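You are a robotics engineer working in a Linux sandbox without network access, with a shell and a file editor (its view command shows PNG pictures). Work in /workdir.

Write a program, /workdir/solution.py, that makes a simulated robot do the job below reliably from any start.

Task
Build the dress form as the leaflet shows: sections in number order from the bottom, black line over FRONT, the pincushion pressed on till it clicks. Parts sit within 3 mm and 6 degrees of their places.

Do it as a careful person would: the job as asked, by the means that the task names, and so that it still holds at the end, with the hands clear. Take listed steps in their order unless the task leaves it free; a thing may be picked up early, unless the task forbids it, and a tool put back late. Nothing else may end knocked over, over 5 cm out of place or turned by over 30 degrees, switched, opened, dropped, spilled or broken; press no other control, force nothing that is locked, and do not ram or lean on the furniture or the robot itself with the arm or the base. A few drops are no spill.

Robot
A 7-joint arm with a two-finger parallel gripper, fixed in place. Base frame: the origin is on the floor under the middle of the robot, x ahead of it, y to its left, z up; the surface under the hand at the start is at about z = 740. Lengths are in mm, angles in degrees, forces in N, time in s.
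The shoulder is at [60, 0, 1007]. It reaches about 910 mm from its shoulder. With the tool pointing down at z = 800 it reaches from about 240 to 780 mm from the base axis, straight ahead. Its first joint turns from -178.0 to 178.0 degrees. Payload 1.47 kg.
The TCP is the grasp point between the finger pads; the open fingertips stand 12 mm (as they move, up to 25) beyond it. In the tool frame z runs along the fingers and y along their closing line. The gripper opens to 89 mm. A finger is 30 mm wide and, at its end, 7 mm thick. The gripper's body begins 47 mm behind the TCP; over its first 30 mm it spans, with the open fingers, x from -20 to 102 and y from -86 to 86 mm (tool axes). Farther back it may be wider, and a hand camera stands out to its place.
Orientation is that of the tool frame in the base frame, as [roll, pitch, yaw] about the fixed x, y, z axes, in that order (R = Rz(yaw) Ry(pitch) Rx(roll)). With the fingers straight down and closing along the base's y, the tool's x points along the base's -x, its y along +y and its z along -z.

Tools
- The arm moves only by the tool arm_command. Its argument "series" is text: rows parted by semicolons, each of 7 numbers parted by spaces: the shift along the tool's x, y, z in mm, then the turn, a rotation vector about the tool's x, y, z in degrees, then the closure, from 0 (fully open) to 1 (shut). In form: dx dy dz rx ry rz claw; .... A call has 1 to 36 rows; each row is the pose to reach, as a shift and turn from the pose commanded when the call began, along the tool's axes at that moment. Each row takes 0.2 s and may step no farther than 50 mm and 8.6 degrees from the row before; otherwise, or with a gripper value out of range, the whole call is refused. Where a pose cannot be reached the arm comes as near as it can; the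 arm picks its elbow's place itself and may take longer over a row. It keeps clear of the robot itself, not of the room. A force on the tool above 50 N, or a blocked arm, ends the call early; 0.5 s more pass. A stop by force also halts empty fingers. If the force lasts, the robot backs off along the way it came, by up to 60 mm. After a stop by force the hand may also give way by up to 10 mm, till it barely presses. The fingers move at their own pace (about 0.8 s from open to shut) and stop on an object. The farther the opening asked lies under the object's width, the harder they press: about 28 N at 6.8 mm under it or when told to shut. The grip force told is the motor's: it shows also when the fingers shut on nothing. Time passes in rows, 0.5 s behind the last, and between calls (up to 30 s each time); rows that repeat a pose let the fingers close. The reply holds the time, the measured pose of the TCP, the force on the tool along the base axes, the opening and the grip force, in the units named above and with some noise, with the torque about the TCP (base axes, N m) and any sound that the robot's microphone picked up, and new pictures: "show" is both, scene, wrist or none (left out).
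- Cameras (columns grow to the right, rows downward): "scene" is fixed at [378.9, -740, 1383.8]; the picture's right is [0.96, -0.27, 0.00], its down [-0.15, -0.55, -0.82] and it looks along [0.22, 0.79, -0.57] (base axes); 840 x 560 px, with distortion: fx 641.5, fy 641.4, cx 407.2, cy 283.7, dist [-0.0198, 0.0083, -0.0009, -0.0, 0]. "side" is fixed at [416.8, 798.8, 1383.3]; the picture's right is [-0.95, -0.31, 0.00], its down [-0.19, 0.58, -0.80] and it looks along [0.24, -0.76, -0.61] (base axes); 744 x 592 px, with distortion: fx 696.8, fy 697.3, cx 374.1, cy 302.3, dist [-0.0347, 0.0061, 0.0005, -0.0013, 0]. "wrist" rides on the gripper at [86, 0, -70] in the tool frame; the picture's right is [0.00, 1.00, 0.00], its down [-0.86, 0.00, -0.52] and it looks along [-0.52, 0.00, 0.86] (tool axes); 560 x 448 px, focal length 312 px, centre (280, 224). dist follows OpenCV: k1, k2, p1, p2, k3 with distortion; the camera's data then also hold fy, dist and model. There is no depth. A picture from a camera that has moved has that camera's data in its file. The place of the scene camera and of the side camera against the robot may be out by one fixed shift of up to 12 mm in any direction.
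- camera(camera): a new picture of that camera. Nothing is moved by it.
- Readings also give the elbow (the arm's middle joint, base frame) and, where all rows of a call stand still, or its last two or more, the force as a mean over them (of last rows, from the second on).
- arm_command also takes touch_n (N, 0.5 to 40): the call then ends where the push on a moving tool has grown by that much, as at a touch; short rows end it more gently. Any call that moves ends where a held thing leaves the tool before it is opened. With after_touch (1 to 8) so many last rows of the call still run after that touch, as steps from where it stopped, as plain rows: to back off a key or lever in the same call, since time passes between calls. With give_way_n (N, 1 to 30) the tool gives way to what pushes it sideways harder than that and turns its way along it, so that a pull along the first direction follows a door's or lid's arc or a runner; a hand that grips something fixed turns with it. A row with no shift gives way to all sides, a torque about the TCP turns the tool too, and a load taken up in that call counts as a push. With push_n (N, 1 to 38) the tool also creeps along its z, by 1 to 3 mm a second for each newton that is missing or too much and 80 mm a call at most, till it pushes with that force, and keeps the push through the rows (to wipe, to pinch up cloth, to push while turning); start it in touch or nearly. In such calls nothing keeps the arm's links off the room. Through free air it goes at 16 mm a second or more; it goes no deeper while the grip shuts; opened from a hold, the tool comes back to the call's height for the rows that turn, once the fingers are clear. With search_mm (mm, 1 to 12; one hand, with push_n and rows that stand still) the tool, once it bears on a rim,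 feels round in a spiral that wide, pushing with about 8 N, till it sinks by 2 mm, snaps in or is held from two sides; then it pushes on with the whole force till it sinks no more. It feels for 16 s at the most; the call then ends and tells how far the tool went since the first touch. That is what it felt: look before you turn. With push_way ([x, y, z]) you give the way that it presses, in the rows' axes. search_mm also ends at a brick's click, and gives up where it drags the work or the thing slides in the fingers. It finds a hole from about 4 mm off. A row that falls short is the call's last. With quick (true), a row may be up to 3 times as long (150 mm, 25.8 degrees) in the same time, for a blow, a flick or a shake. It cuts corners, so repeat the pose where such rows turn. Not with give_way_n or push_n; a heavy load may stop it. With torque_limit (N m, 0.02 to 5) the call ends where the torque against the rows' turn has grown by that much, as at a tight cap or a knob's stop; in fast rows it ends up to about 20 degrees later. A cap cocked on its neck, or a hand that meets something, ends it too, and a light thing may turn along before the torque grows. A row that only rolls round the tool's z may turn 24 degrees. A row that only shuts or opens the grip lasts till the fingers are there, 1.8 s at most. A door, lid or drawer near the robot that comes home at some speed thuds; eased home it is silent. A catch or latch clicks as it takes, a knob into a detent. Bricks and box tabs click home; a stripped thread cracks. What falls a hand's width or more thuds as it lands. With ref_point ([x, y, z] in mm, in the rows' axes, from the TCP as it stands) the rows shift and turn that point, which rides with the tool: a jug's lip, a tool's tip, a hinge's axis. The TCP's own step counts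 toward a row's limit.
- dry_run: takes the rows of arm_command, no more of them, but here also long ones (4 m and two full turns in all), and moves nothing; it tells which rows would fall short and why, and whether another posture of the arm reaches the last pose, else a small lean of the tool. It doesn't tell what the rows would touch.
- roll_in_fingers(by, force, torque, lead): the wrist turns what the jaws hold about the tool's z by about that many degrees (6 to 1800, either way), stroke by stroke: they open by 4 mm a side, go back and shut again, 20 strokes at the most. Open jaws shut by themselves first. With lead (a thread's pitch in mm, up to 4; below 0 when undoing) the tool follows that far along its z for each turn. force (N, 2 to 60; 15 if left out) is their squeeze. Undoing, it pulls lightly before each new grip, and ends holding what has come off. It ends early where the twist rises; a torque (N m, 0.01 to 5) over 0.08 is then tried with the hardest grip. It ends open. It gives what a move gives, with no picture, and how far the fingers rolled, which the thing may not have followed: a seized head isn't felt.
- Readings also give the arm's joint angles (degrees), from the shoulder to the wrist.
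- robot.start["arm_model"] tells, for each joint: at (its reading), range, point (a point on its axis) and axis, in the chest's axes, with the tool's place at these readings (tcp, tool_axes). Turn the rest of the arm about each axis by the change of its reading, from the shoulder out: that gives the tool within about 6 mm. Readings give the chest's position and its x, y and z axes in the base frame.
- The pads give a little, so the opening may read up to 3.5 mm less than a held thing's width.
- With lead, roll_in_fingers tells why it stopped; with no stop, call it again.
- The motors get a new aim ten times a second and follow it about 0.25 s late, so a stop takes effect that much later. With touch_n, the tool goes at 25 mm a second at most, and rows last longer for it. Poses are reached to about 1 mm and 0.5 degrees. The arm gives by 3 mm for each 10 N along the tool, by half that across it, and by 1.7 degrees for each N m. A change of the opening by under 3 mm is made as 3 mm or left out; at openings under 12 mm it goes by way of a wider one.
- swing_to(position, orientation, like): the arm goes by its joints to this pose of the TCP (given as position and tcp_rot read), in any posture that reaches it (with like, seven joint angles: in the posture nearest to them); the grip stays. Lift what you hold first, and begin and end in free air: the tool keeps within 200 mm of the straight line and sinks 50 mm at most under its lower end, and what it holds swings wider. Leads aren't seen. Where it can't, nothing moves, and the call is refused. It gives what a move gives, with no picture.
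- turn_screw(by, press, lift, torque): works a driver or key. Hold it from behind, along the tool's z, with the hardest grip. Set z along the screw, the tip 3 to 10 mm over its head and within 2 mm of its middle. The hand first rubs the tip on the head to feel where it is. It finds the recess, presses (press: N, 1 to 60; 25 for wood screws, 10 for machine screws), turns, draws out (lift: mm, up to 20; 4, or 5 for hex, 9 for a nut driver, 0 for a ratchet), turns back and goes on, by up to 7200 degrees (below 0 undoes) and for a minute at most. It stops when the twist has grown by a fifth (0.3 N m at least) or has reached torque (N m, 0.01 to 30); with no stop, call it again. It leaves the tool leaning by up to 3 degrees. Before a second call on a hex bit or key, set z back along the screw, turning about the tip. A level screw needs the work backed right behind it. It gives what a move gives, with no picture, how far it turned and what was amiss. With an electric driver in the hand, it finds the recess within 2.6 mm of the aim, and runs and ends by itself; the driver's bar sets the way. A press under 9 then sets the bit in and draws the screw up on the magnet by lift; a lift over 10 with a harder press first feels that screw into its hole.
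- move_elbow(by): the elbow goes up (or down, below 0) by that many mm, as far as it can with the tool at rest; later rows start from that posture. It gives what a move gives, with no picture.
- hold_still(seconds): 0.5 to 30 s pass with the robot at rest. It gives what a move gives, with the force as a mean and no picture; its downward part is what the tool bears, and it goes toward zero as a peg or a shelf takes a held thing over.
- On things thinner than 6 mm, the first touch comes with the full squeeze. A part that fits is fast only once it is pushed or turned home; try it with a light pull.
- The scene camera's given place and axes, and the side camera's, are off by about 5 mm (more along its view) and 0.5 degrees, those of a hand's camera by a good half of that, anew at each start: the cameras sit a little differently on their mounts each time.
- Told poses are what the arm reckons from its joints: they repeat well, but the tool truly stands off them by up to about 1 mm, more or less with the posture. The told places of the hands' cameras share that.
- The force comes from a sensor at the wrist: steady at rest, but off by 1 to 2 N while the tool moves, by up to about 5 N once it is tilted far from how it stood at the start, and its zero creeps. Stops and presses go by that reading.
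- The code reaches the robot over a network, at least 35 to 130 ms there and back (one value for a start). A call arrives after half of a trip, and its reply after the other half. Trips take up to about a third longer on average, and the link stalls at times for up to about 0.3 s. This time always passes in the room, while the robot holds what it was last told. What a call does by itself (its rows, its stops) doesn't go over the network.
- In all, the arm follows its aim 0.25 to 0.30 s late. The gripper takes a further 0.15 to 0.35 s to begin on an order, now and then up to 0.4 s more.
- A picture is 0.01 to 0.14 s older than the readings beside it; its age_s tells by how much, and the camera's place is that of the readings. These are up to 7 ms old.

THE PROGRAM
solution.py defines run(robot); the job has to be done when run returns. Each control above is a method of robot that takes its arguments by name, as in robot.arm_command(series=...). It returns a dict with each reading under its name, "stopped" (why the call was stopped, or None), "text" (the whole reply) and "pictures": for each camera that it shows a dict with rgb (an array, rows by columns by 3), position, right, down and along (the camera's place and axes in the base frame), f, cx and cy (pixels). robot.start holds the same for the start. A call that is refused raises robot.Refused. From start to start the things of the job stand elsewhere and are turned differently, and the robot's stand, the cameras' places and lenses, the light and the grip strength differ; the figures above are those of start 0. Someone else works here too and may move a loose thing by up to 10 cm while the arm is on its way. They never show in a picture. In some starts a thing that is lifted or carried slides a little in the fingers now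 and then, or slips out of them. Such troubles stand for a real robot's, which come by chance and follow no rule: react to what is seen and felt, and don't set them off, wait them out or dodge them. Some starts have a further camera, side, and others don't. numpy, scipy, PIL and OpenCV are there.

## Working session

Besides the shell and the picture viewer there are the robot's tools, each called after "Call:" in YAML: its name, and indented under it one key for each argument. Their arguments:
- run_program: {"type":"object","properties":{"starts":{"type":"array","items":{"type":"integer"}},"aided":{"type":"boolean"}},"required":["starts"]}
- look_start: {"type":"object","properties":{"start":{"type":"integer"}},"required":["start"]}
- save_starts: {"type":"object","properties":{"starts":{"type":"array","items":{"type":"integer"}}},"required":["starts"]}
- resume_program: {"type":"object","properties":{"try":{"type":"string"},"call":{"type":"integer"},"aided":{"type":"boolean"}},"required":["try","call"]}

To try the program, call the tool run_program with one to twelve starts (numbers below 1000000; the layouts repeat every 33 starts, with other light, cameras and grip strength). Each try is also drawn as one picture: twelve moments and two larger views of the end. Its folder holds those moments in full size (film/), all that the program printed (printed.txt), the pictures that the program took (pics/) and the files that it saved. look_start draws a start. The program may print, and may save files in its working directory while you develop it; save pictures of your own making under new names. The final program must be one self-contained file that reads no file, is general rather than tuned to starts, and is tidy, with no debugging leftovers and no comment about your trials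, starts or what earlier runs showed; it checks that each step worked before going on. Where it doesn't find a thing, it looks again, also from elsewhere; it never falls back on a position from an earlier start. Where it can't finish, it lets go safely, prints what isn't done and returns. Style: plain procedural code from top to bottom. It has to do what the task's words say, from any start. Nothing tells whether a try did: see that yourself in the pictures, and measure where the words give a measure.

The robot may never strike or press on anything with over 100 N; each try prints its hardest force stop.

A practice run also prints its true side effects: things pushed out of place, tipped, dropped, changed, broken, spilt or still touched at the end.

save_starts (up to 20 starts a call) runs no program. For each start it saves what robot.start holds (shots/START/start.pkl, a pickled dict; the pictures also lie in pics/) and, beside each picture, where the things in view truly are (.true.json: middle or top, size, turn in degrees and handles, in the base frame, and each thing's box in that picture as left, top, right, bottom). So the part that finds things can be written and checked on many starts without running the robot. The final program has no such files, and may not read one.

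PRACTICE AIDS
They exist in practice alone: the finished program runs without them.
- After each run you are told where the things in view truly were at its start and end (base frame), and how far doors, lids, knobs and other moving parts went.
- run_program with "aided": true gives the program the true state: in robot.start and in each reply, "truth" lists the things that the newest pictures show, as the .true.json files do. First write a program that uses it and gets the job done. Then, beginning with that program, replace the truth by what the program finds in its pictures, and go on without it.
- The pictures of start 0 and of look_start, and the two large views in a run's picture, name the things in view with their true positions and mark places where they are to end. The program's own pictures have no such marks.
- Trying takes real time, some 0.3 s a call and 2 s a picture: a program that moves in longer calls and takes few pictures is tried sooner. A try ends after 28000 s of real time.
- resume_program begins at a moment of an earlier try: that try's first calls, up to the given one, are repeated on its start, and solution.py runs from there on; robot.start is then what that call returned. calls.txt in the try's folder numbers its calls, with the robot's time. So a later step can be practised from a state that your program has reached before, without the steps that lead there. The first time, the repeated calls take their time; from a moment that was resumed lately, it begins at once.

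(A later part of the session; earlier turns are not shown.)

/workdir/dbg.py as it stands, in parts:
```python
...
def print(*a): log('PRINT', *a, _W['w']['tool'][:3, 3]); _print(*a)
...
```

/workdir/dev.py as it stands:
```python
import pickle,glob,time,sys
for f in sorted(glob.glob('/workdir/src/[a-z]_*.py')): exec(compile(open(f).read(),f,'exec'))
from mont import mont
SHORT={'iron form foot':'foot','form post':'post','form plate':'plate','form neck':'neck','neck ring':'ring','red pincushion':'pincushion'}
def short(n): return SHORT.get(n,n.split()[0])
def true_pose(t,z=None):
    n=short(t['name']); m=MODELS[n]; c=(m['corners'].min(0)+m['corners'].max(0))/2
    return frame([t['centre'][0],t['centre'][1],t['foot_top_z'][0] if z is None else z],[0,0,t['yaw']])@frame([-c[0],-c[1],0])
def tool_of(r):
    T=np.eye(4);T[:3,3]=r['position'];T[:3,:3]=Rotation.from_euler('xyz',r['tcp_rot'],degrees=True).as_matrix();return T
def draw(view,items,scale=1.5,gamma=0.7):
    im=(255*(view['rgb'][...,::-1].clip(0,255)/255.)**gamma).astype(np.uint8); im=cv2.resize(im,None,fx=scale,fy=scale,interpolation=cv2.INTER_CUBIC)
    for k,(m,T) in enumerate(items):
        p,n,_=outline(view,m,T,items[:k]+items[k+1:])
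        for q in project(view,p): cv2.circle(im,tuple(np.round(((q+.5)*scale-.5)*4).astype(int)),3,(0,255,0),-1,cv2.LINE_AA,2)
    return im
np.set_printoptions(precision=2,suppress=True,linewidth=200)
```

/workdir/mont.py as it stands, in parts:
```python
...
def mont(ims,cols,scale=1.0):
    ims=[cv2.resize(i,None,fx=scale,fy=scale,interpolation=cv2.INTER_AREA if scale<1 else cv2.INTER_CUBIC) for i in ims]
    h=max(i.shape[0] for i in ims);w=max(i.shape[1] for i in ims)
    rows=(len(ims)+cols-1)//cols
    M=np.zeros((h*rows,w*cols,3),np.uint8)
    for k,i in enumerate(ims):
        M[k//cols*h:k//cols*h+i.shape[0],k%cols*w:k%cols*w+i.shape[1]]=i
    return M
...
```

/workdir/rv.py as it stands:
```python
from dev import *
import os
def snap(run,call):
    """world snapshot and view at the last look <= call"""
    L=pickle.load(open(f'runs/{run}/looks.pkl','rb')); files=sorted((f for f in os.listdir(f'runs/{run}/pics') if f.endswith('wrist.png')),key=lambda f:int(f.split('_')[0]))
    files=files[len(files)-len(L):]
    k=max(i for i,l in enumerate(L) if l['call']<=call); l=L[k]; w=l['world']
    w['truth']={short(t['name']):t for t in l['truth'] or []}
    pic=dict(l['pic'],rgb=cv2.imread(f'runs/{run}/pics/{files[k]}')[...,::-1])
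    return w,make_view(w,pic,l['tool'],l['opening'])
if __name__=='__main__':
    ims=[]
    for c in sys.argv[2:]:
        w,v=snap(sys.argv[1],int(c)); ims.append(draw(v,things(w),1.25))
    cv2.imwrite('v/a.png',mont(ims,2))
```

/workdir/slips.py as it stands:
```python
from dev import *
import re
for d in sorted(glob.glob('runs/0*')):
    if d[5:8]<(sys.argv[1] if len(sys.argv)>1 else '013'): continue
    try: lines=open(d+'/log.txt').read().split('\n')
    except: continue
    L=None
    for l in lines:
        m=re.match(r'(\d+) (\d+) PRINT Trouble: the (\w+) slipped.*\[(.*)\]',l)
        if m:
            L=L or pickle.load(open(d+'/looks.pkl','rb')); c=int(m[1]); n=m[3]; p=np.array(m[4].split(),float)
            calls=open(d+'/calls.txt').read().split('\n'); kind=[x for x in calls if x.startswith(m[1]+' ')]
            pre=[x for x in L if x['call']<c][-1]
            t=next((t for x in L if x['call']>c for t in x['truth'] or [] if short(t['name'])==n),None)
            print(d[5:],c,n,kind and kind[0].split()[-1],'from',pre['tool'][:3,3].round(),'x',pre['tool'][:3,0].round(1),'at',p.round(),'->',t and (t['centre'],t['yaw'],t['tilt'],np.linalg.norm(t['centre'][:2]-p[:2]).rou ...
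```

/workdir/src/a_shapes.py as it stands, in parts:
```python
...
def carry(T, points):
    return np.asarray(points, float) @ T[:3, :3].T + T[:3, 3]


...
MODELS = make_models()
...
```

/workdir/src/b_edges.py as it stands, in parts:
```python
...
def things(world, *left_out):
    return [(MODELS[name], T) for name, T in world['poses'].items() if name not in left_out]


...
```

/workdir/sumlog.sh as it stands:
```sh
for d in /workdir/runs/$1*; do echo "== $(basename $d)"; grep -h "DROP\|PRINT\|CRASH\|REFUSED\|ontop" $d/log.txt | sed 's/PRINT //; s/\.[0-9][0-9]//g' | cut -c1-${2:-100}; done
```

Call:
run_program:
  starts: [15,17,18,33,34,35]
  aided: true

```text
start 15: the program ran to its end; ended at 1686 s after 1122 calls; force stops 0; side effects: none; picture: runs/017_start15/film.png
truly, at the start (base frame, mm): iron form foot middle [609.0, -3.0, 755.0], turned -179.0 degrees; form post middle [698.0, -105.0, 774.0], turned -176.0 degrees; form plate middle [427.0, 176.0, 753.0], turned 153.0 degrees; seat section middle [605.0, -132.0, 751.0], turned -77.0 degrees; hip section middle [624.0, 340.0, 751.0], turned -103.0 degrees; haunch section middle [405.0, -148.0, 751.0], turned -71.0 degrees; belly section middle [532.0, 120.0, 751.0], turned -73.0 degrees; waist section middle [696.0, -227.0, 751.0], turned 70.0 degrees; midriff section middle [488.0, -122.0, 751.0], turned -95.0 degrees; rib section middle [769.0, 297.0, 751.0], turned -57.0 degrees; bust section middle [600.0, -275.0, 751.0], turned -108.0 degrees; chest section middle [517.0, 315.0, 751.0], turned -89.0 degrees; shoulder section middle [631.0, 191.0, 751.0], turned -101.0 degrees; form neck middle [724.0, -36.0, 759.0], turned 140.0 degrees; neck ring middle [429.0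, 37.0, 744.0], turned 151.0 degrees; red pincushion middle [742.0, 117.0, 754.0], turned 76.0 degrees
truly, at the end (base frame, mm): iron form foot middle [609.0, -3.0, 755.0], turned -179.0 degrees; form post middle [609.0, -3.0, 786.0], turned 1.0 degrees; form plate middle [609.0, -3.0, 819.0], turned -180.0 degrees; seat section middle [609.0, -5.0, 837.0], turned -179.0 degrees; hip section middle [609.0, -6.0, 854.0], turned -180.0 degrees; haunch section middle [609.0, -6.0, 871.0], turned -180.0 degrees; belly section middle [609.0, -5.0, 888.0], turned -179.0 degrees; waist section middle [609.0, -3.0, 905.0], turned -179.0 degrees; midriff section middle [609.0, -2.0, 922.0], turned -179.0 degrees; rib section middle [609.0, 1.0, 939.0], turned -179.0 degrees; bust section middle [609.0, 0.0, 956.0], turned -179.0 degrees; chest section middle [609.0, -1.0, 973.0], turned -179.0 degrees; shoulder section middle [184.0, -86.0, 751.0], turned 75.0 degrees; form neck middle [559.0, -175.0, 759.0], turned -19.0 degrees; neck ring middle [429.0, 37.0, 744.0], turned 151.0 degrees; red pincushion middle [402.0, 360.0, 754.0], turned 22.0 degrees
Trouble: the rib slipped out of the fingers
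Trouble: the neck slipped out of the fingers
The post is not where it was.
Trouble: the post slipped out of the fingers
Trouble: the pincushion slipped out of the fingers
Trouble: the belly slipped out of the fingers
Trouble: the belly slipped out of the fingers
Trouble: the shoulder slipped out of the fingers
Trouble: the shoulder is not to be found
Trouble: the shoulder is not to be found
The shoulder is not where it was.
Trouble: the shoulder has been moved
Trouble: it found no way there; nothing moved
Trouble: it found no way there; nothing moved
Trouble: it found no way there; nothing moved
Trouble: it found no way there; nothing moved
Trouble: it found no way there; nothing moved
Not done: shoulder, neck, ring, pincushion
built 12 cpu 109

start 17: the program ran to its end; ended at 2037 s after 1353 calls; force stops 0; side effects: none; picture: runs/017_start17/film.png
truly, at the start (base frame, mm): iron form foot middle [441.0, -146.0, 755.0], turned -165.0 degrees; form post middle [737.0, -87.0, 774.0], turned 157.0 degrees; form plate middle [481.0, 35.0, 753.0], turned 15.0 degrees; seat section middle [613.0, -276.0, 751.0], turned -101.0 degrees; hip section middle [611.0, 157.0, 751.0], turned -87.0 degrees; haunch section middle [478.0, -394.0, 751.0], turned -52.0 degrees; belly section middle [579.0, -14.0, 751.0], turned 82.0 degrees; waist section middle [700.0, -258.0, 751.0], turned -97.0 degrees; midriff section middle [467.0, -289.0, 751.0], turned -78.0 degrees; rib section middle [769.0, 156.0, 751.0], turned 80.0 degrees; bust section middle [717.0, -373.0, 751.0], turned 153.0 degrees; chest section middle [456.0, 136.0, 751.0], turned -88.0 degrees; shoulder section middle [688.0, 103.0, 751.0], turned -80.0 degrees; form neck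 middle [614.0, -459.0, 759.0], turned -60.0 degrees; neck ring middle [623.0, -109.0, 744.0], turned -72.0 degrees; red pincushion middle [722.0, -163.0, 754.0], turned 125.0 degrees
truly, at the end (base frame, mm): iron form foot middle [441.0, -146.0, 755.0], turned -165.0 degrees; form post middle [441.0, -146.0, 786.0], turned 105.0 degrees; form plate middle [441.0, -147.0, 819.0], turned 15.0 degrees; seat section middle [442.0, -149.0, 837.0], turned -165.0 degrees; hip section middle [441.0, -149.0, 854.0], turned -165.0 degrees; haunch section middle [441.0, -149.0, 871.0], turned -165.0 degrees; belly section middle [441.0, -148.0, 888.0], turned -165.0 degrees; waist section middle [441.0, -146.0, 905.0], turned -165.0 degrees; midriff section middle [440.0, -144.0, 922.0], turned -164.0 degrees; rib section middle [439.0, -142.0, 939.0], turned -164.0 degrees; bust section middle [440.0, -143.0, 956.0], turned -165.0 degrees; chest section middle [440.0, -144.0, 973.0], turned -165.0 degrees; shoulder section middle [440.0, -147.0, 990.0], turned -165.0 degrees; form neck middle [440.0, -147.0, 1014.0], turned -165.0 degrees; neck ring middle [440.0, -147.0, 1020.0], turned 143.0 degrees; red pincushion middle [440.0, -147.0, 1038.0], turned 7.0 degrees
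Trouble: the post slipped out of the fingers
Trouble: the plate slipped out of the fingers
Trouble: the hip slipped out of the fingers
Trouble: the hip slipped out of the fingers
The hip is not where it was.
Trouble: the haunch slipped out of the fingers
Trouble: the midriff slipped out of the fingers
The midriff is not where it was.
Trouble: the rib slipped out of the fingers
Trouble: the shoulder slipped out of the fingers
The shoulder is not where it was.
Trouble: the shoulder has been moved
The shoulder is not where it was.
The ring is not where it was.
Trouble: the shoulder has been moved
The shoulder is not where it was.
Trouble: the neck slipped out of the fingers
Trouble: the neck slipped out of the fingers
Trouble: the ring slipped out of the fingers
Trouble: the pincushion slipped out of the fingers
The dress form is built, and the pincushion has clicked home.
built 16 cpu 180

start 18: the program ran to its end; ended at 2938 s after 1761 calls; force stops 0; side effects: form neck is still touched; picture: runs/017_start18/film.png
truly, at the start (base frame, mm): iron form foot middle [403.0, 39.0, 755.0], turned -102.0 degrees; form post middle [723.0, 12.0, 774.0], turned -86.0 degrees; form plate middle [478.0, 258.0, 753.0], turned -163.0 degrees; seat section middle [634.0, 4.0, 751.0], turned -81.0 degrees; hip section middle [628.0, 369.0, 751.0], turned -87.0 degrees; haunch section middle [420.0, -184.0, 751.0], turned -90.0 degrees; belly section middle [545.0, 135.0, 751.0], turned 132.0 degrees; waist section middle [688.0, -136.0, 751.0], turned 95.0 degrees; midriff section middle [524.0, -94.0, 751.0], turned -131.0 degrees; rib section middle [723.0, 379.0, 751.0], turned -66.0 degrees; bust section middle [609.0, -146.0, 751.0], turned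 -93.0 degrees; chest section middle [486.0, 378.0, 751.0], turned 164.0 degrees; shoulder section middle [699.0, 219.0, 751.0], turned -92.0 degrees; form neck middle [709.0, -204.0, 759.0], turned -164.0 degrees; neck ring middle [454.0, 176.0, 744.0], turned 160.0 degrees; red pincushion middle [715.0, 90.0, 754.0], turned -115.0 degrees
truly, at the end (base frame, mm): iron form foot middle [403.0, 39.0, 755.0], turned -102.0 degrees; form post middle [403.0, 39.0, 786.0], turned -102.0 degrees; form plate middle [403.0, 39.0, 819.0], turned -103.0 degrees; seat section middle [405.0, 38.0, 837.0], turned -103.0 degrees; hip section middle [405.0, 38.0, 854.0], turned -102.0 degrees; haunch section middle [405.0, 38.0, 871.0], turned -103.0 degrees; belly section middle [404.0, 39.0, 888.0], turned -103.0 degrees; waist section middle [402.0, 39.0, 905.0], turned -103.0 degrees; midriff section middle [401.0, 40.0, 922.0], turned -103.0 degrees; rib section middle [398.0, 40.0, 939.0], turned -103.0 degrees; bust section middle [399.0, 40.0, 956.0], turned -103.0 degrees; chest section middle [401.0, 40.0, 973.0], turned -103.0 degrees; shoulder section middle [403.0, 39.0, 990.0], turned -102.0 degrees; form neck middle [91.0, 94.0, 759.0], turned 3.0 degrees; neck ring middle [360.0, 220.0, 744.0], turned 172.0 degrees; red pincushion middle [684.0, 108.0, 754.0], turned -94.0 degrees
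Trouble: the ring slipped out of the fingers
Trouble: the post slipped out of the fingers
Trouble: the seat slipped out of the fingers
Trouble: the haunch slipped out of the fingers
Trouble: it found no way there; nothing moved
Trouble: it found no way there; nothing moved
Trouble: it found no way there; nothing moved
Trouble: the waist slipped out of the fingers
The bust is not where it was.
Trouble: the bust lies otherwise than planned for
Trouble: the shoulder slipped out of the fingers
The pincushion is not where it was.
Trouble: the shoulder slipped out of the fingers
Trouble: the neck slipped out of the fingers
Trouble: the neck is not to be found
Trouble: the neck is not to be found
Trouble: the neck is not to be found
Trouble: the neck is not to be found
Trouble: the neck is not to be found
Trouble: the neck is not to be found
Trouble: the neck is not to be found
Trouble: the neck is not to be found
Not done: neck, ring, pincushion
built 13 cpu 533

start 33: the program ran to its end; ended at 426 s after 269 calls; force stops 0; side effects: none; picture: runs/017_start33/film.png
truly, at the start (base frame, mm): iron form foot middle [491.0, 11.0, 755.0], turned -41.0 degrees; form post middle [824.0, -211.0, 774.0], turned 6.0 degrees; form plate middle [477.0, 201.0, 753.0], turned 103.0 degrees; seat section middle [651.0, -100.0, 751.0], turned -87.0 degrees; hip section middle [672.0, 334.0, 751.0], turned -116.0 degrees; haunch section middle [548.0, -285.0, 751.0], turned -73.0 degrees; belly section middle [601.0, 197.0, 751.0], turned -75.0 degrees; waist section middle [736.0, -80.0, 751.0], turned 127.0 degrees; midriff section middle [570.0, -162.0, 751.0], turned -122.0 degrees; rib section middle [779.0, 337.0, 751.0], turned -74.0 degrees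; bust section middle [667.0, -242.0, 751.0], turned -74.0 degrees; chest section middle [484.0, 309.0, 751.0], turned -109.0 degrees; shoulder section middle [705.0, 199.0, 751.0], turned -137.0 degrees; form neck middle [836.0, -285.0, 759.0], turned -46.0 degrees; neck ring middle [680.0, 61.0, 744.0], turned 144.0 degrees; red pincushion middle [777.0, 69.0, 754.0], turned -37.0 degrees
truly, at the end (base frame, mm): iron form foot middle [491.0, 11.0, 755.0], turned -41.0 degrees; form post middle [540.0, -420.0, 774.0], turned -17.0 degrees; form plate middle [477.0, 201.0, 753.0], turned 103.0 degrees; seat section middle [651.0, -100.0, 751.0], turned -87.0 degrees; hip section middle [672.0, 334.0, 751.0], turned -116.0 degrees; haunch section middle [548.0, -285.0, 751.0], turned -73.0 degrees; belly section middle [601.0, 197.0, 751.0], turned -75.0 degrees; waist section middle [736.0, -80.0, 751.0], turned 127.0 degrees; midriff section middle [570.0, -162.0, 751.0], turned -122.0 degrees; rib section middle [542.0, 423.0, 751.0], turned -1.0 degrees; bust section middle [667.0, -242.0, 751.0], turned -74.0 degrees; chest section middle [484.0, 309.0, 751.0], turned -109.0 degrees; shoulder section middle [705.0, 199.0, 751.0], turned -137.0 degrees; form neck middle [440.0, -200.0, 759.0], turned -52.0 degrees; neck ring middle [580.0, 299.0, 744.0], turned 163.0 degrees; red pincushion middle [501.0, 301.0, 773.0], turned 15.0 degrees
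Trouble: the pincushion slipped out of the fingers
The pincushion is not where it was.
Trouble: there is no room beside the chest
The pincushion is not where it was.
Trouble: there is no room beside the chest
The pincushion is not where it was.
Trouble: there is no room beside the chest
The pincushion is not where it was.
Trouble: there is no room beside the chest
The pincushion is not where it was.
Trouble: there is no room beside the chest
The pincushion is not where it was.
The pincushion is not where it was.
Trouble: there is no room beside the chest
The pincushion is not where it was.
Trouble: there is no room beside the chest
The pincushion is not where it was.
Trouble: there is no room beside the chest
Not done: post, plate, seat, hip, haunch, belly, waist, midriff, rib, bust, chest, shoulder, neck, ring, pincushion
built 1 cpu 34

start 34: the program ran to its end; ended at 612 s after 381 calls; force stops 0; side effects: none; picture: runs/017_start34/film.png
truly, at the start (base frame, mm): iron form foot middle [504.0, -5.0, 755.0], turned -171.0 degrees; form post middle [758.0, -17.0, 774.0], turned 82.0 degrees; form plate middle [383.0, 121.0, 753.0], turned 179.0 degrees; seat section middle [588.0, -173.0, 751.0], turned -90.0 degrees; hip section middle [618.0, 236.0, 751.0], turned -92.0 degrees; haunch section middle [454.0, -291.0, 751.0], turned -106.0 degrees; belly section middle [595.0, 127.0, 751.0], turned -99.0 degrees; waist section middle [707.0, -91.0, 751.0], turned -121.0 degrees; midriff section middle [446.0, -114.0, 751.0], turned -90.0 degrees; rib section middle [612.0, 338.0, 751.0], turned -92.0 degrees; bust section middle [657.0, -326.0, 751.0], turned -95.0 degrees; chest section middle [472.0, 279.0, 751.0], turned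 161.0 degrees; shoulder section middle [690.0, 95.0, 751.0], turned -71.0 degrees; form neck middle [793.0, -327.0, 759.0], turned -179.0 degrees; neck ring middle [630.0, -79.0, 744.0], turned 154.0 degrees; red pincushion middle [680.0, -9.0, 754.0], turned -171.0 degrees
truly, at the end (base frame, mm): iron form foot middle [504.0, -5.0, 755.0], turned -171.0 degrees; form post middle [513.0, -14.0, 804.0], turned 175.0 degrees; form plate middle [383.0, 121.0, 753.0], turned 179.0 degrees; seat section middle [588.0, -173.0, 751.0], turned -90.0 degrees; hip section middle [500.0, 420.0, 751.0], turned 136.0 degrees; haunch section middle [454.0, -291.0, 751.0], turned -106.0 degrees; belly section middle [595.0, 127.0, 751.0], turned -99.0 degrees; waist section middle [707.0, -91.0, 751.0], turned -121.0 degrees; midriff section middle [380.0, -180.0, 751.0], turned -101.0 degrees; rib section middle [612.0, 339.0, 751.0], turned -92.0 degrees; bust section middle [657.0, -326.0, 751.0], turned -95.0 degrees; chest section middle [472.0, 279.0, 751.0], turned 161.0 degrees; shoulder section middle [660.0, 219.0, 751.0], turned -64.0 degrees; form neck middle [541.0, -400.0, 759.0], turned 167.0 degrees; neck ring middle [481.0, -180.0, 744.0], turned 141.0 degrees; red pincushion middle [501.0, 180.0, 754.0], turned -151.0 degrees
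Trouble: the shoulder slipped out of the fingers
The shoulder is not where it was.
Trouble: the post slipped out of the fingers
The post is not where it was.
Trouble: the post has been moved
The post is not where it was.
Trouble: the post has been moved
The post is not where it was.
Trouble: the post has been moved
The post is not where it was.
Trouble: the post has been moved
The post is not where it was.
Trouble: the post has been moved
The post is not where it was.
Trouble: the post has been moved
The post is not where it was.
Trouble: the post has been moved
The post is not where it was.
Trouble: the post has been moved
Not done: post, plate, seat, hip, haunch, belly, waist, midriff, rib, bust, chest, shoulder, neck, ring, pincushion
built 1 cpu 49

start 35: the program ran to its end; ended at 1732 s after 1154 calls; force stops 0; side effects: none; picture: runs/017_start35/film.png
truly, at the start (base frame, mm): iron form foot middle [422.0, 58.0, 755.0], turned -2.0 degrees; form post middle [713.0, -265.0, 774.0], turned -168.0 degrees; form plate middle [358.0, 274.0, 753.0], turned 152.0 degrees; seat section middle [612.0, -80.0, 751.0], turned -93.0 degrees; hip section middle [629.0, 350.0, 751.0], turned -81.0 degrees; haunch section middle [457.0, -157.0, 751.0], turned -96.0 degrees; belly section middle [614.0, 102.0, 751.0], turned 104.0 degrees; waist section middle [722.0, -99.0, 751.0], turned -70.0 degrees; midriff section middle [590.0, 14.0, 751.0], turned -8.0 degrees; rib section middle [713.0, 366.0, 751.0], turned -98.0 degrees; bust section middle [608.0, -192.0, 751.0], turned -119.0 degrees; chest section middle [491.0, 294.0, 751.0], turned -60.0 degrees; shoulder section middle [727.0, 147.0, 751.0], turned 114.0 degrees; form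 neck middle [612.0, -312.0, 759.0], turned -79.0 degrees; neck ring middle [523.0, 164.0, 744.0], turned -115.0 degrees; red pincushion middle [694.0, 28.0, 754.0], turned -109.0 degrees
truly, at the end (base frame, mm): iron form foot middle [422.0, 58.0, 755.0], turned -2.0 degrees; form post middle [422.0, 59.0, 786.0], turned 178.0 degrees; form plate middle [422.0, 58.0, 819.0], turned 178.0 degrees; seat section middle [422.0, 60.0, 837.0], turned -2.0 degrees; hip section middle [422.0, 61.0, 854.0], turned -2.0 degrees; haunch section middle [422.0, 61.0, 871.0], turned -2.0 degrees; belly section middle [422.0, 59.0, 888.0], turned -2.0 degrees; waist section middle [422.0, 58.0, 905.0], turned -2.0 degrees; midriff section middle [422.0, 57.0, 922.0], turned -2.0 degrees; rib section middle [422.0, 54.0, 939.0], turned -2.0 degrees; bust section middle [422.0, 55.0, 956.0], turned -2.0 degrees; chest section middle [422.0, 57.0, 973.0], turned -2.0 degrees; shoulder section middle [422.0, 59.0, 990.0], turned -2.0 degrees; form neck middle [423.0, 60.0, 1014.0], turned -2.0 degrees; neck ring middle [423.0, 60.0, 1020.0], turned -123.0 degrees; red pincushion middle [423.0, 60.0, 1038.0], turned -109.0 degrees
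Trouble: the post is not seated
Trouble: the plate slipped out of the fingers
Trouble: the haunch slipped out of the fingers
The bust is not where it was.
Trouble: the belly slipped out of the fingers
Trouble: the belly slipped out of the fingers
Trouble: the waist slipped out of the fingers
Trouble: the bust slipped out of the fingers
The bust is not where it was.
Trouble: the chest slipped out of the fingers
Trouble: the neck slipped out of the fingers
Trouble: the neck slipped out of the fingers
The dress form is built, and the pincushion has clicked home.
built 16 cpu 140
```

```bash
cd /workdir; grep -h REFUSED runs/017*/log.txt | sed 's/\.[0-9][0-9]//g' | cut -c1-110 | uniq -f2 -c; grep -B12 -A14 "not seated" runs/017_start35/log.txt | cut -c1-120; grep -A12 "REFUSED" runs/017_start18/log.txt | cut -c1-110 | grep -v REFUSED | head -12; python3 slips.py 017 | sed 's/np.float64//; s/from.*at//; s/\.0//g' | cut -c1-120
```

```text
      5 1116 1684 REFUSED [-9 -55 -0 155 -7 84 -22] [-37 -77 0 155 2 89 -12] it found no way there; nothing moved
      1 432 652 REFUSED [-45 -6 -2 145 52 53 55] [-65 22 0 137 69 82 -161] it found no way there; nothing moved
      1 433 653 REFUSED [-45 -6 -2 145 53 53 55] [-65 22 0 137 69 82 -161] it found no way there; nothing moved
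      1 434 654 REFUSED [-45 -6 -2 145 53 53 55] [-65 22 0 137 69 82 -160] it found no way there; nothing moved
76 131 load ring 0.69 [-0.77 -0.18 -0.06] [-0.06 -0.12 -0.14]
76 131 rest ring [520.00 420.00 740.08] 0.00 0.09
79 136 load ring 0.73 [0.30 0.39 0.26] [-0.16 0.22 0.04]
99 167 load post 0.69 [-1.97 -0.01 1.84] [0.18 1.44 -0.01]
103 172 load post 0.63 [1.27 -0.28 -0.48] [-0.13 -0.69 -0.49]
103 172 form foot 0.81 [0.23 -0.21] 0.05 [0.22 -0.22] 0.07
105 175 load post 0.56 [0.74 0.40 -0.96] [-0.06 -0.05 0.29]
112 182 mate 16.30 [-0.35 -0.35] [-0.20 0.30 0.00]
113 183 feel 15.30 [-0.33 -0.34] [-0.20 0.30 -0.30] [-0.03 0.06 0.02]
114 185 feel 13.10 [-0.40 -0.44] [-0.30 0.30 -0.20] [-0.04 0.05 0.01]
115 188 mate 0.00 [-0.22 -0.41] [-0.40 0.20 0.90]
119 194 seated post 0.67 [0.04 -1.63 3.68] [-1.03 0.11 0.17]
119 194 PRINT Trouble: the post is not seated [423.90 102.40 864.80]
139 220 load post 0.57 [-1.18 -0.08 0.71] [-0.18 0.19 0.30]
141 222 load post 0.63 [-0.10 -0.23 0.20] [-0.04 -0.47 0.43]
141 222 form foot 0.85 [-0.54 0.35] 0.05 [-0.54 0.36] 0.06
143 224 load post 0.65 [1.21 -0.25 -0.82] [0.00 -0.07 -0.05]
150 231 mate 16.30 [0.28 -0.31] [0.20 -0.40 0.50]
151 233 feel 16.30 [0.28 -0.21] [-0.70 -0.40 2.70] [-0.04 0.02 -0.01]
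152 234 feel 16.30 [0.28 -0.21] [-2.70 -0.50 7.40] [-0.08 0.12 -0.04]
153 235 feel 11.80 [-0.05 -0.49] [0.80 0.30 -0.30] [0.06 -0.03 0.00]
154 238 mate -0.40 [-0.01 -0.55] [0.70 0.10 0.20]
158 244 seated post 0.75 [-0.08 -0.71 2.07] [-0.76 -0.13 0.80]
176 270 load plate 0.52 [-0.48 -0.14 0.38] [-0.10 -0.02 0.08]
177 272 DROP plate [367.00 60.10 888.40] near
178 275 PRINT Trouble: the plate slipped out of the fingers [367.10 60.50 888.60]
184 282 form post 0.53 [0.15 -0.08] 0.11 [0.13 -0.58] 0.86
432 652 PRINT Trouble: it found no way there; nothing moved [401.20 -192.20 881.20]
433 653 load haunch 0.71 [0.15 0.06 0.62] [-0.09 0.03 -0.21]
433 653 rest haunch [393.68 -188.52 779.05] 63.42 76.00
433 653 PRINT Trouble: it found no way there; nothing moved [401.30 -192.20 880.70]
434 654 load haunch 0.74 [-0.08 -0.02 0.09] [-0.18 -0.01 -0.20]
434 654 rest haunch [393.68 -188.53 779.06] 63.43 76.00
434 654 PRINT Trouble: it found no way there; nothing moved [401.20 -192.20 880.70]
441 670 aside haunch
446 678 grasp haunch 165.43 [427.96 -178.80 763.87] [-0.58 0.27 -0.77] -0.64 58.45 369.65
463 697 load haunch 0.84 [0.71 -0.06 -0.61] [0.18 0.35 -0.08]
463 697 rest haunch [390.22 -142.91 777.86] 60.66 76.86
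466 703 load haunch 0.90 [-0.34 -0.13 -0.24] [-0.38 -0.04 -0.42]
017_start15 84 rib arm_command  [496. 432. 852.] -> ([519, 409, 751], 4, 0, (32))
017_start15 112 neck arm_command  [725. -36. 847.] -> ([651, -64, 755], 10, 91, (79))
017_start15 148 post arm_command  [ 516. -418.  870.] -> ([564, -441, 750], -45, 90, (53))
017_start15 260 pincushion arm_command  [603. 205. 856.] -> ([551, 243, 757], 48, 86, (64))
017_start15 504 belly swing_to  [537. 101. 890.] -> ([608, 122, 764], -80, 97, (74))
017_start15 572 belly arm_command  [553.  -5. 950.] -> ([392, -131, 752], 80, 162, (205))
017_start15 875 shoulder arm_command  [ 554.   -5. 1052.] -> ([181, -88, 751], 57, 0, (382))
017_start17 124 post arm_command  [737. -86. 879.] -> ([748, -124, 750], -175, 90, (39))
017_start17 225 plate arm_command  [465. -37. 842.] -> ([465, -65, 753], -26, 0, (28))
017_start17 347 hip arm_command  [500. -85. 900.] -> ([566, -131, 751], -136, 180, (81))
017_start17 381 hip swing_to  [483.  20. 881.] -> ([439, 52, 751], -158, 180, (55))
017_start17 482 haunch arm_command  [ 477. -394.  816.] -> ([471, -424, 751], -41, 0, (30))
017_start17 632 midriff arm_command  [ 488. -242.  871.] -> ([478, -246, 752], -106, 164, (11))
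017_start17 763 rib arm_command  [620. 300. 816.] -> ([656, 326, 751], 146, 0, (45))
017_start17 923 shoulder arm_command  [713. -12. 859.] -> ([707, -11, 757], -136, 14, (6))
017_start17 1045 neck arm_command  [ 613. -458.  818.] -> ([633, -491, 759], -30, 0, (38))
017_start17 1078 neck arm_command  [ 609. -472.  824.] -> ([671, -304, 753], 106, 93, (179))
017_start17 1184 ring arm_command  [ 501.  -65. 1028.] -> ([511, 8, 744], -53, 0, (74))
017_start17 1251 pincushion arm_command  [ 734. -160.  826.] -> ([749, -217, 757], -107, 85, (59))
017_start18 80 ring arm_command  [359. 221. 850.] -> ([411, 205, 744], 167, 0, (54))
017_start18 133 post arm_command  [391. -13. 872.] -> ([320, 1, 750], -116, 90, (72))
017_start18 281 seat arm_command  [451. -14. 902.] -> ([481, -12, 751], -127, 0, (30))
017_start18 402 haunch arm_command  [406. -40. 916.] -> ([406, -188, 751], 41, 180, (148))
017_start18 561 waist arm_command  [621. -94. 902.] -> ([640, -29, 751], -179, 0, (67))
017_start18 792 shoulder arm_command  [ 524.   38. 1033.] -> ([729, 68, 752], 13, 151, (207))
017_start18 906 shoulder arm_command  [601. 286. 788.] -> ([590, 297, 752], -88, 149, (15))
017_start18 1024 neck arm_command  [ 350.   50. 1073.] -> ([91, 94, 759], 3, 0, (263))
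017_start33 170 pincushion arm_command  [540. 367. 855.] -> ([501, 301, 773], 15, 18, (77))
017_start34 87 shoulder arm_command  [635. 246. 847.] -> ([659, 267, 761], -59, 28, (32))
017_start34 237 post arm_command  [502. -15. 885.] -> ([513, -14, 804], 175, 0, (11))
017_start35 178 plate arm_command  [367.  60. 889.] -> ([339, 7, 753], 83, 0, (60))
017_start35 333 haunch arm_command  [392.  36. 918.] -> ([562, -158, 751], -159, 180, (257))
017_start35 436 belly arm_command  [458.  76. 936.] -> ([448, 151, 752], -125, 162, (75))
017_start35 471 belly arm_command  [454. 154. 817.] -> ([448, 151, 752], -144, 162, (7))
017_start35 567 waist arm_command  [722. -98. 817.] -> ([722, -99, 751], -70, 0, (1))
017_start35 717 bust arm_command  [509. -23. 971.] -> ([754, 279, 751], -127, 0, (389))
017_start35 841 chest arm_command  [ 366.   59. 1034.] -> ([189, -201, 751], 121, 0, (314))
017_start35 971 neck swing_to  [ 570. -166.  869.] -> ([594, -235, 754], 67, 98, (73))
017_start35 1004 neck arm_command  [ 566. -265.  841.] -> ([538, -243, 759], -78, 0, (35))
```

```bash
cd /workdir; cat > t10.py <<'E'
from rv import *
ims=[]
for run,name,a,b in (('017_start33','pincushion',170,200),('017_start34','post',237,275)):
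    L=pickle.load(open(f'runs/{run}/looks.pkl','rb'))
    for k,l in enumerate(L):
        if a<l['call']<b:
            T=L[k+1]['world']['poses'].get(name); print(run,l['call'],l['tool'][:3,3].round(),None if T is None else (carry(T,MODELS[name]['middle']),T[:3,2]))
    cs=[l['call'] for l in L if a<l['call']<b]
    for c in cs[2:4]:
        w,v=snap(run,c); ims.append(draw(v,things(w),1.25))
cv2.imwrite('v/a.png',mont(ims,2))
E
python3 t10.py
```

```text
017_start33 174 [518.  94. 884.] None
017_start33 177 [523. -68. 884.] None
017_start33 180 [532. 365. 978.] None
017_start33 182 [531. 374. 978.] None
017_start33 184 [529. 196. 977.] None
017_start33 186 [675. 342. 963.] None
017_start33 189 [322. 372. 977.] (array([506.49, 295.91, 760.11]), array([-0.31,  0.36,  0.88]))
017_start33 192 [426. 329. 870.] (array([506.49, 295.91, 760.11]), array([-0.31,  0.36,  0.88]))
017_start33 195 [540. 291. 870.] None
017_start33 199 [484. 309. 839.] (array([500.79, 293.19, 760.33]), array([0.16, 0.43, 0.89]))
017_start34 239 [534.  75. 884.] None
017_start34 242 [533. -86. 884.] None
017_start34 245 [491. -15. 977.] None
017_start34 247 [529.  -0. 977.] None
017_start34 250 [ 331.   -0. 1046.] None
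017_start34 253 [ 529. -195.  977.] None
017_start34 256 [530. 195. 977.] (array([500.93, -47.64, 773.84]), array([0., 0., 1.]))
017_start34 258 [ 510. -106.  892.] None
017_start34 260 [490. -46. 977.] None
017_start34 262 [529.   0. 977.] None
017_start34 264 [ 529. -196.  977.] None
017_start34 267 [ 331.    0. 1046.] None
017_start34 270 [ 320. -194.  977.] None
017_start34 273 [530. 196. 976.] (array([504.07, -39.06, 782.19]), array([0.01, 0.08, 1.  ]))
```

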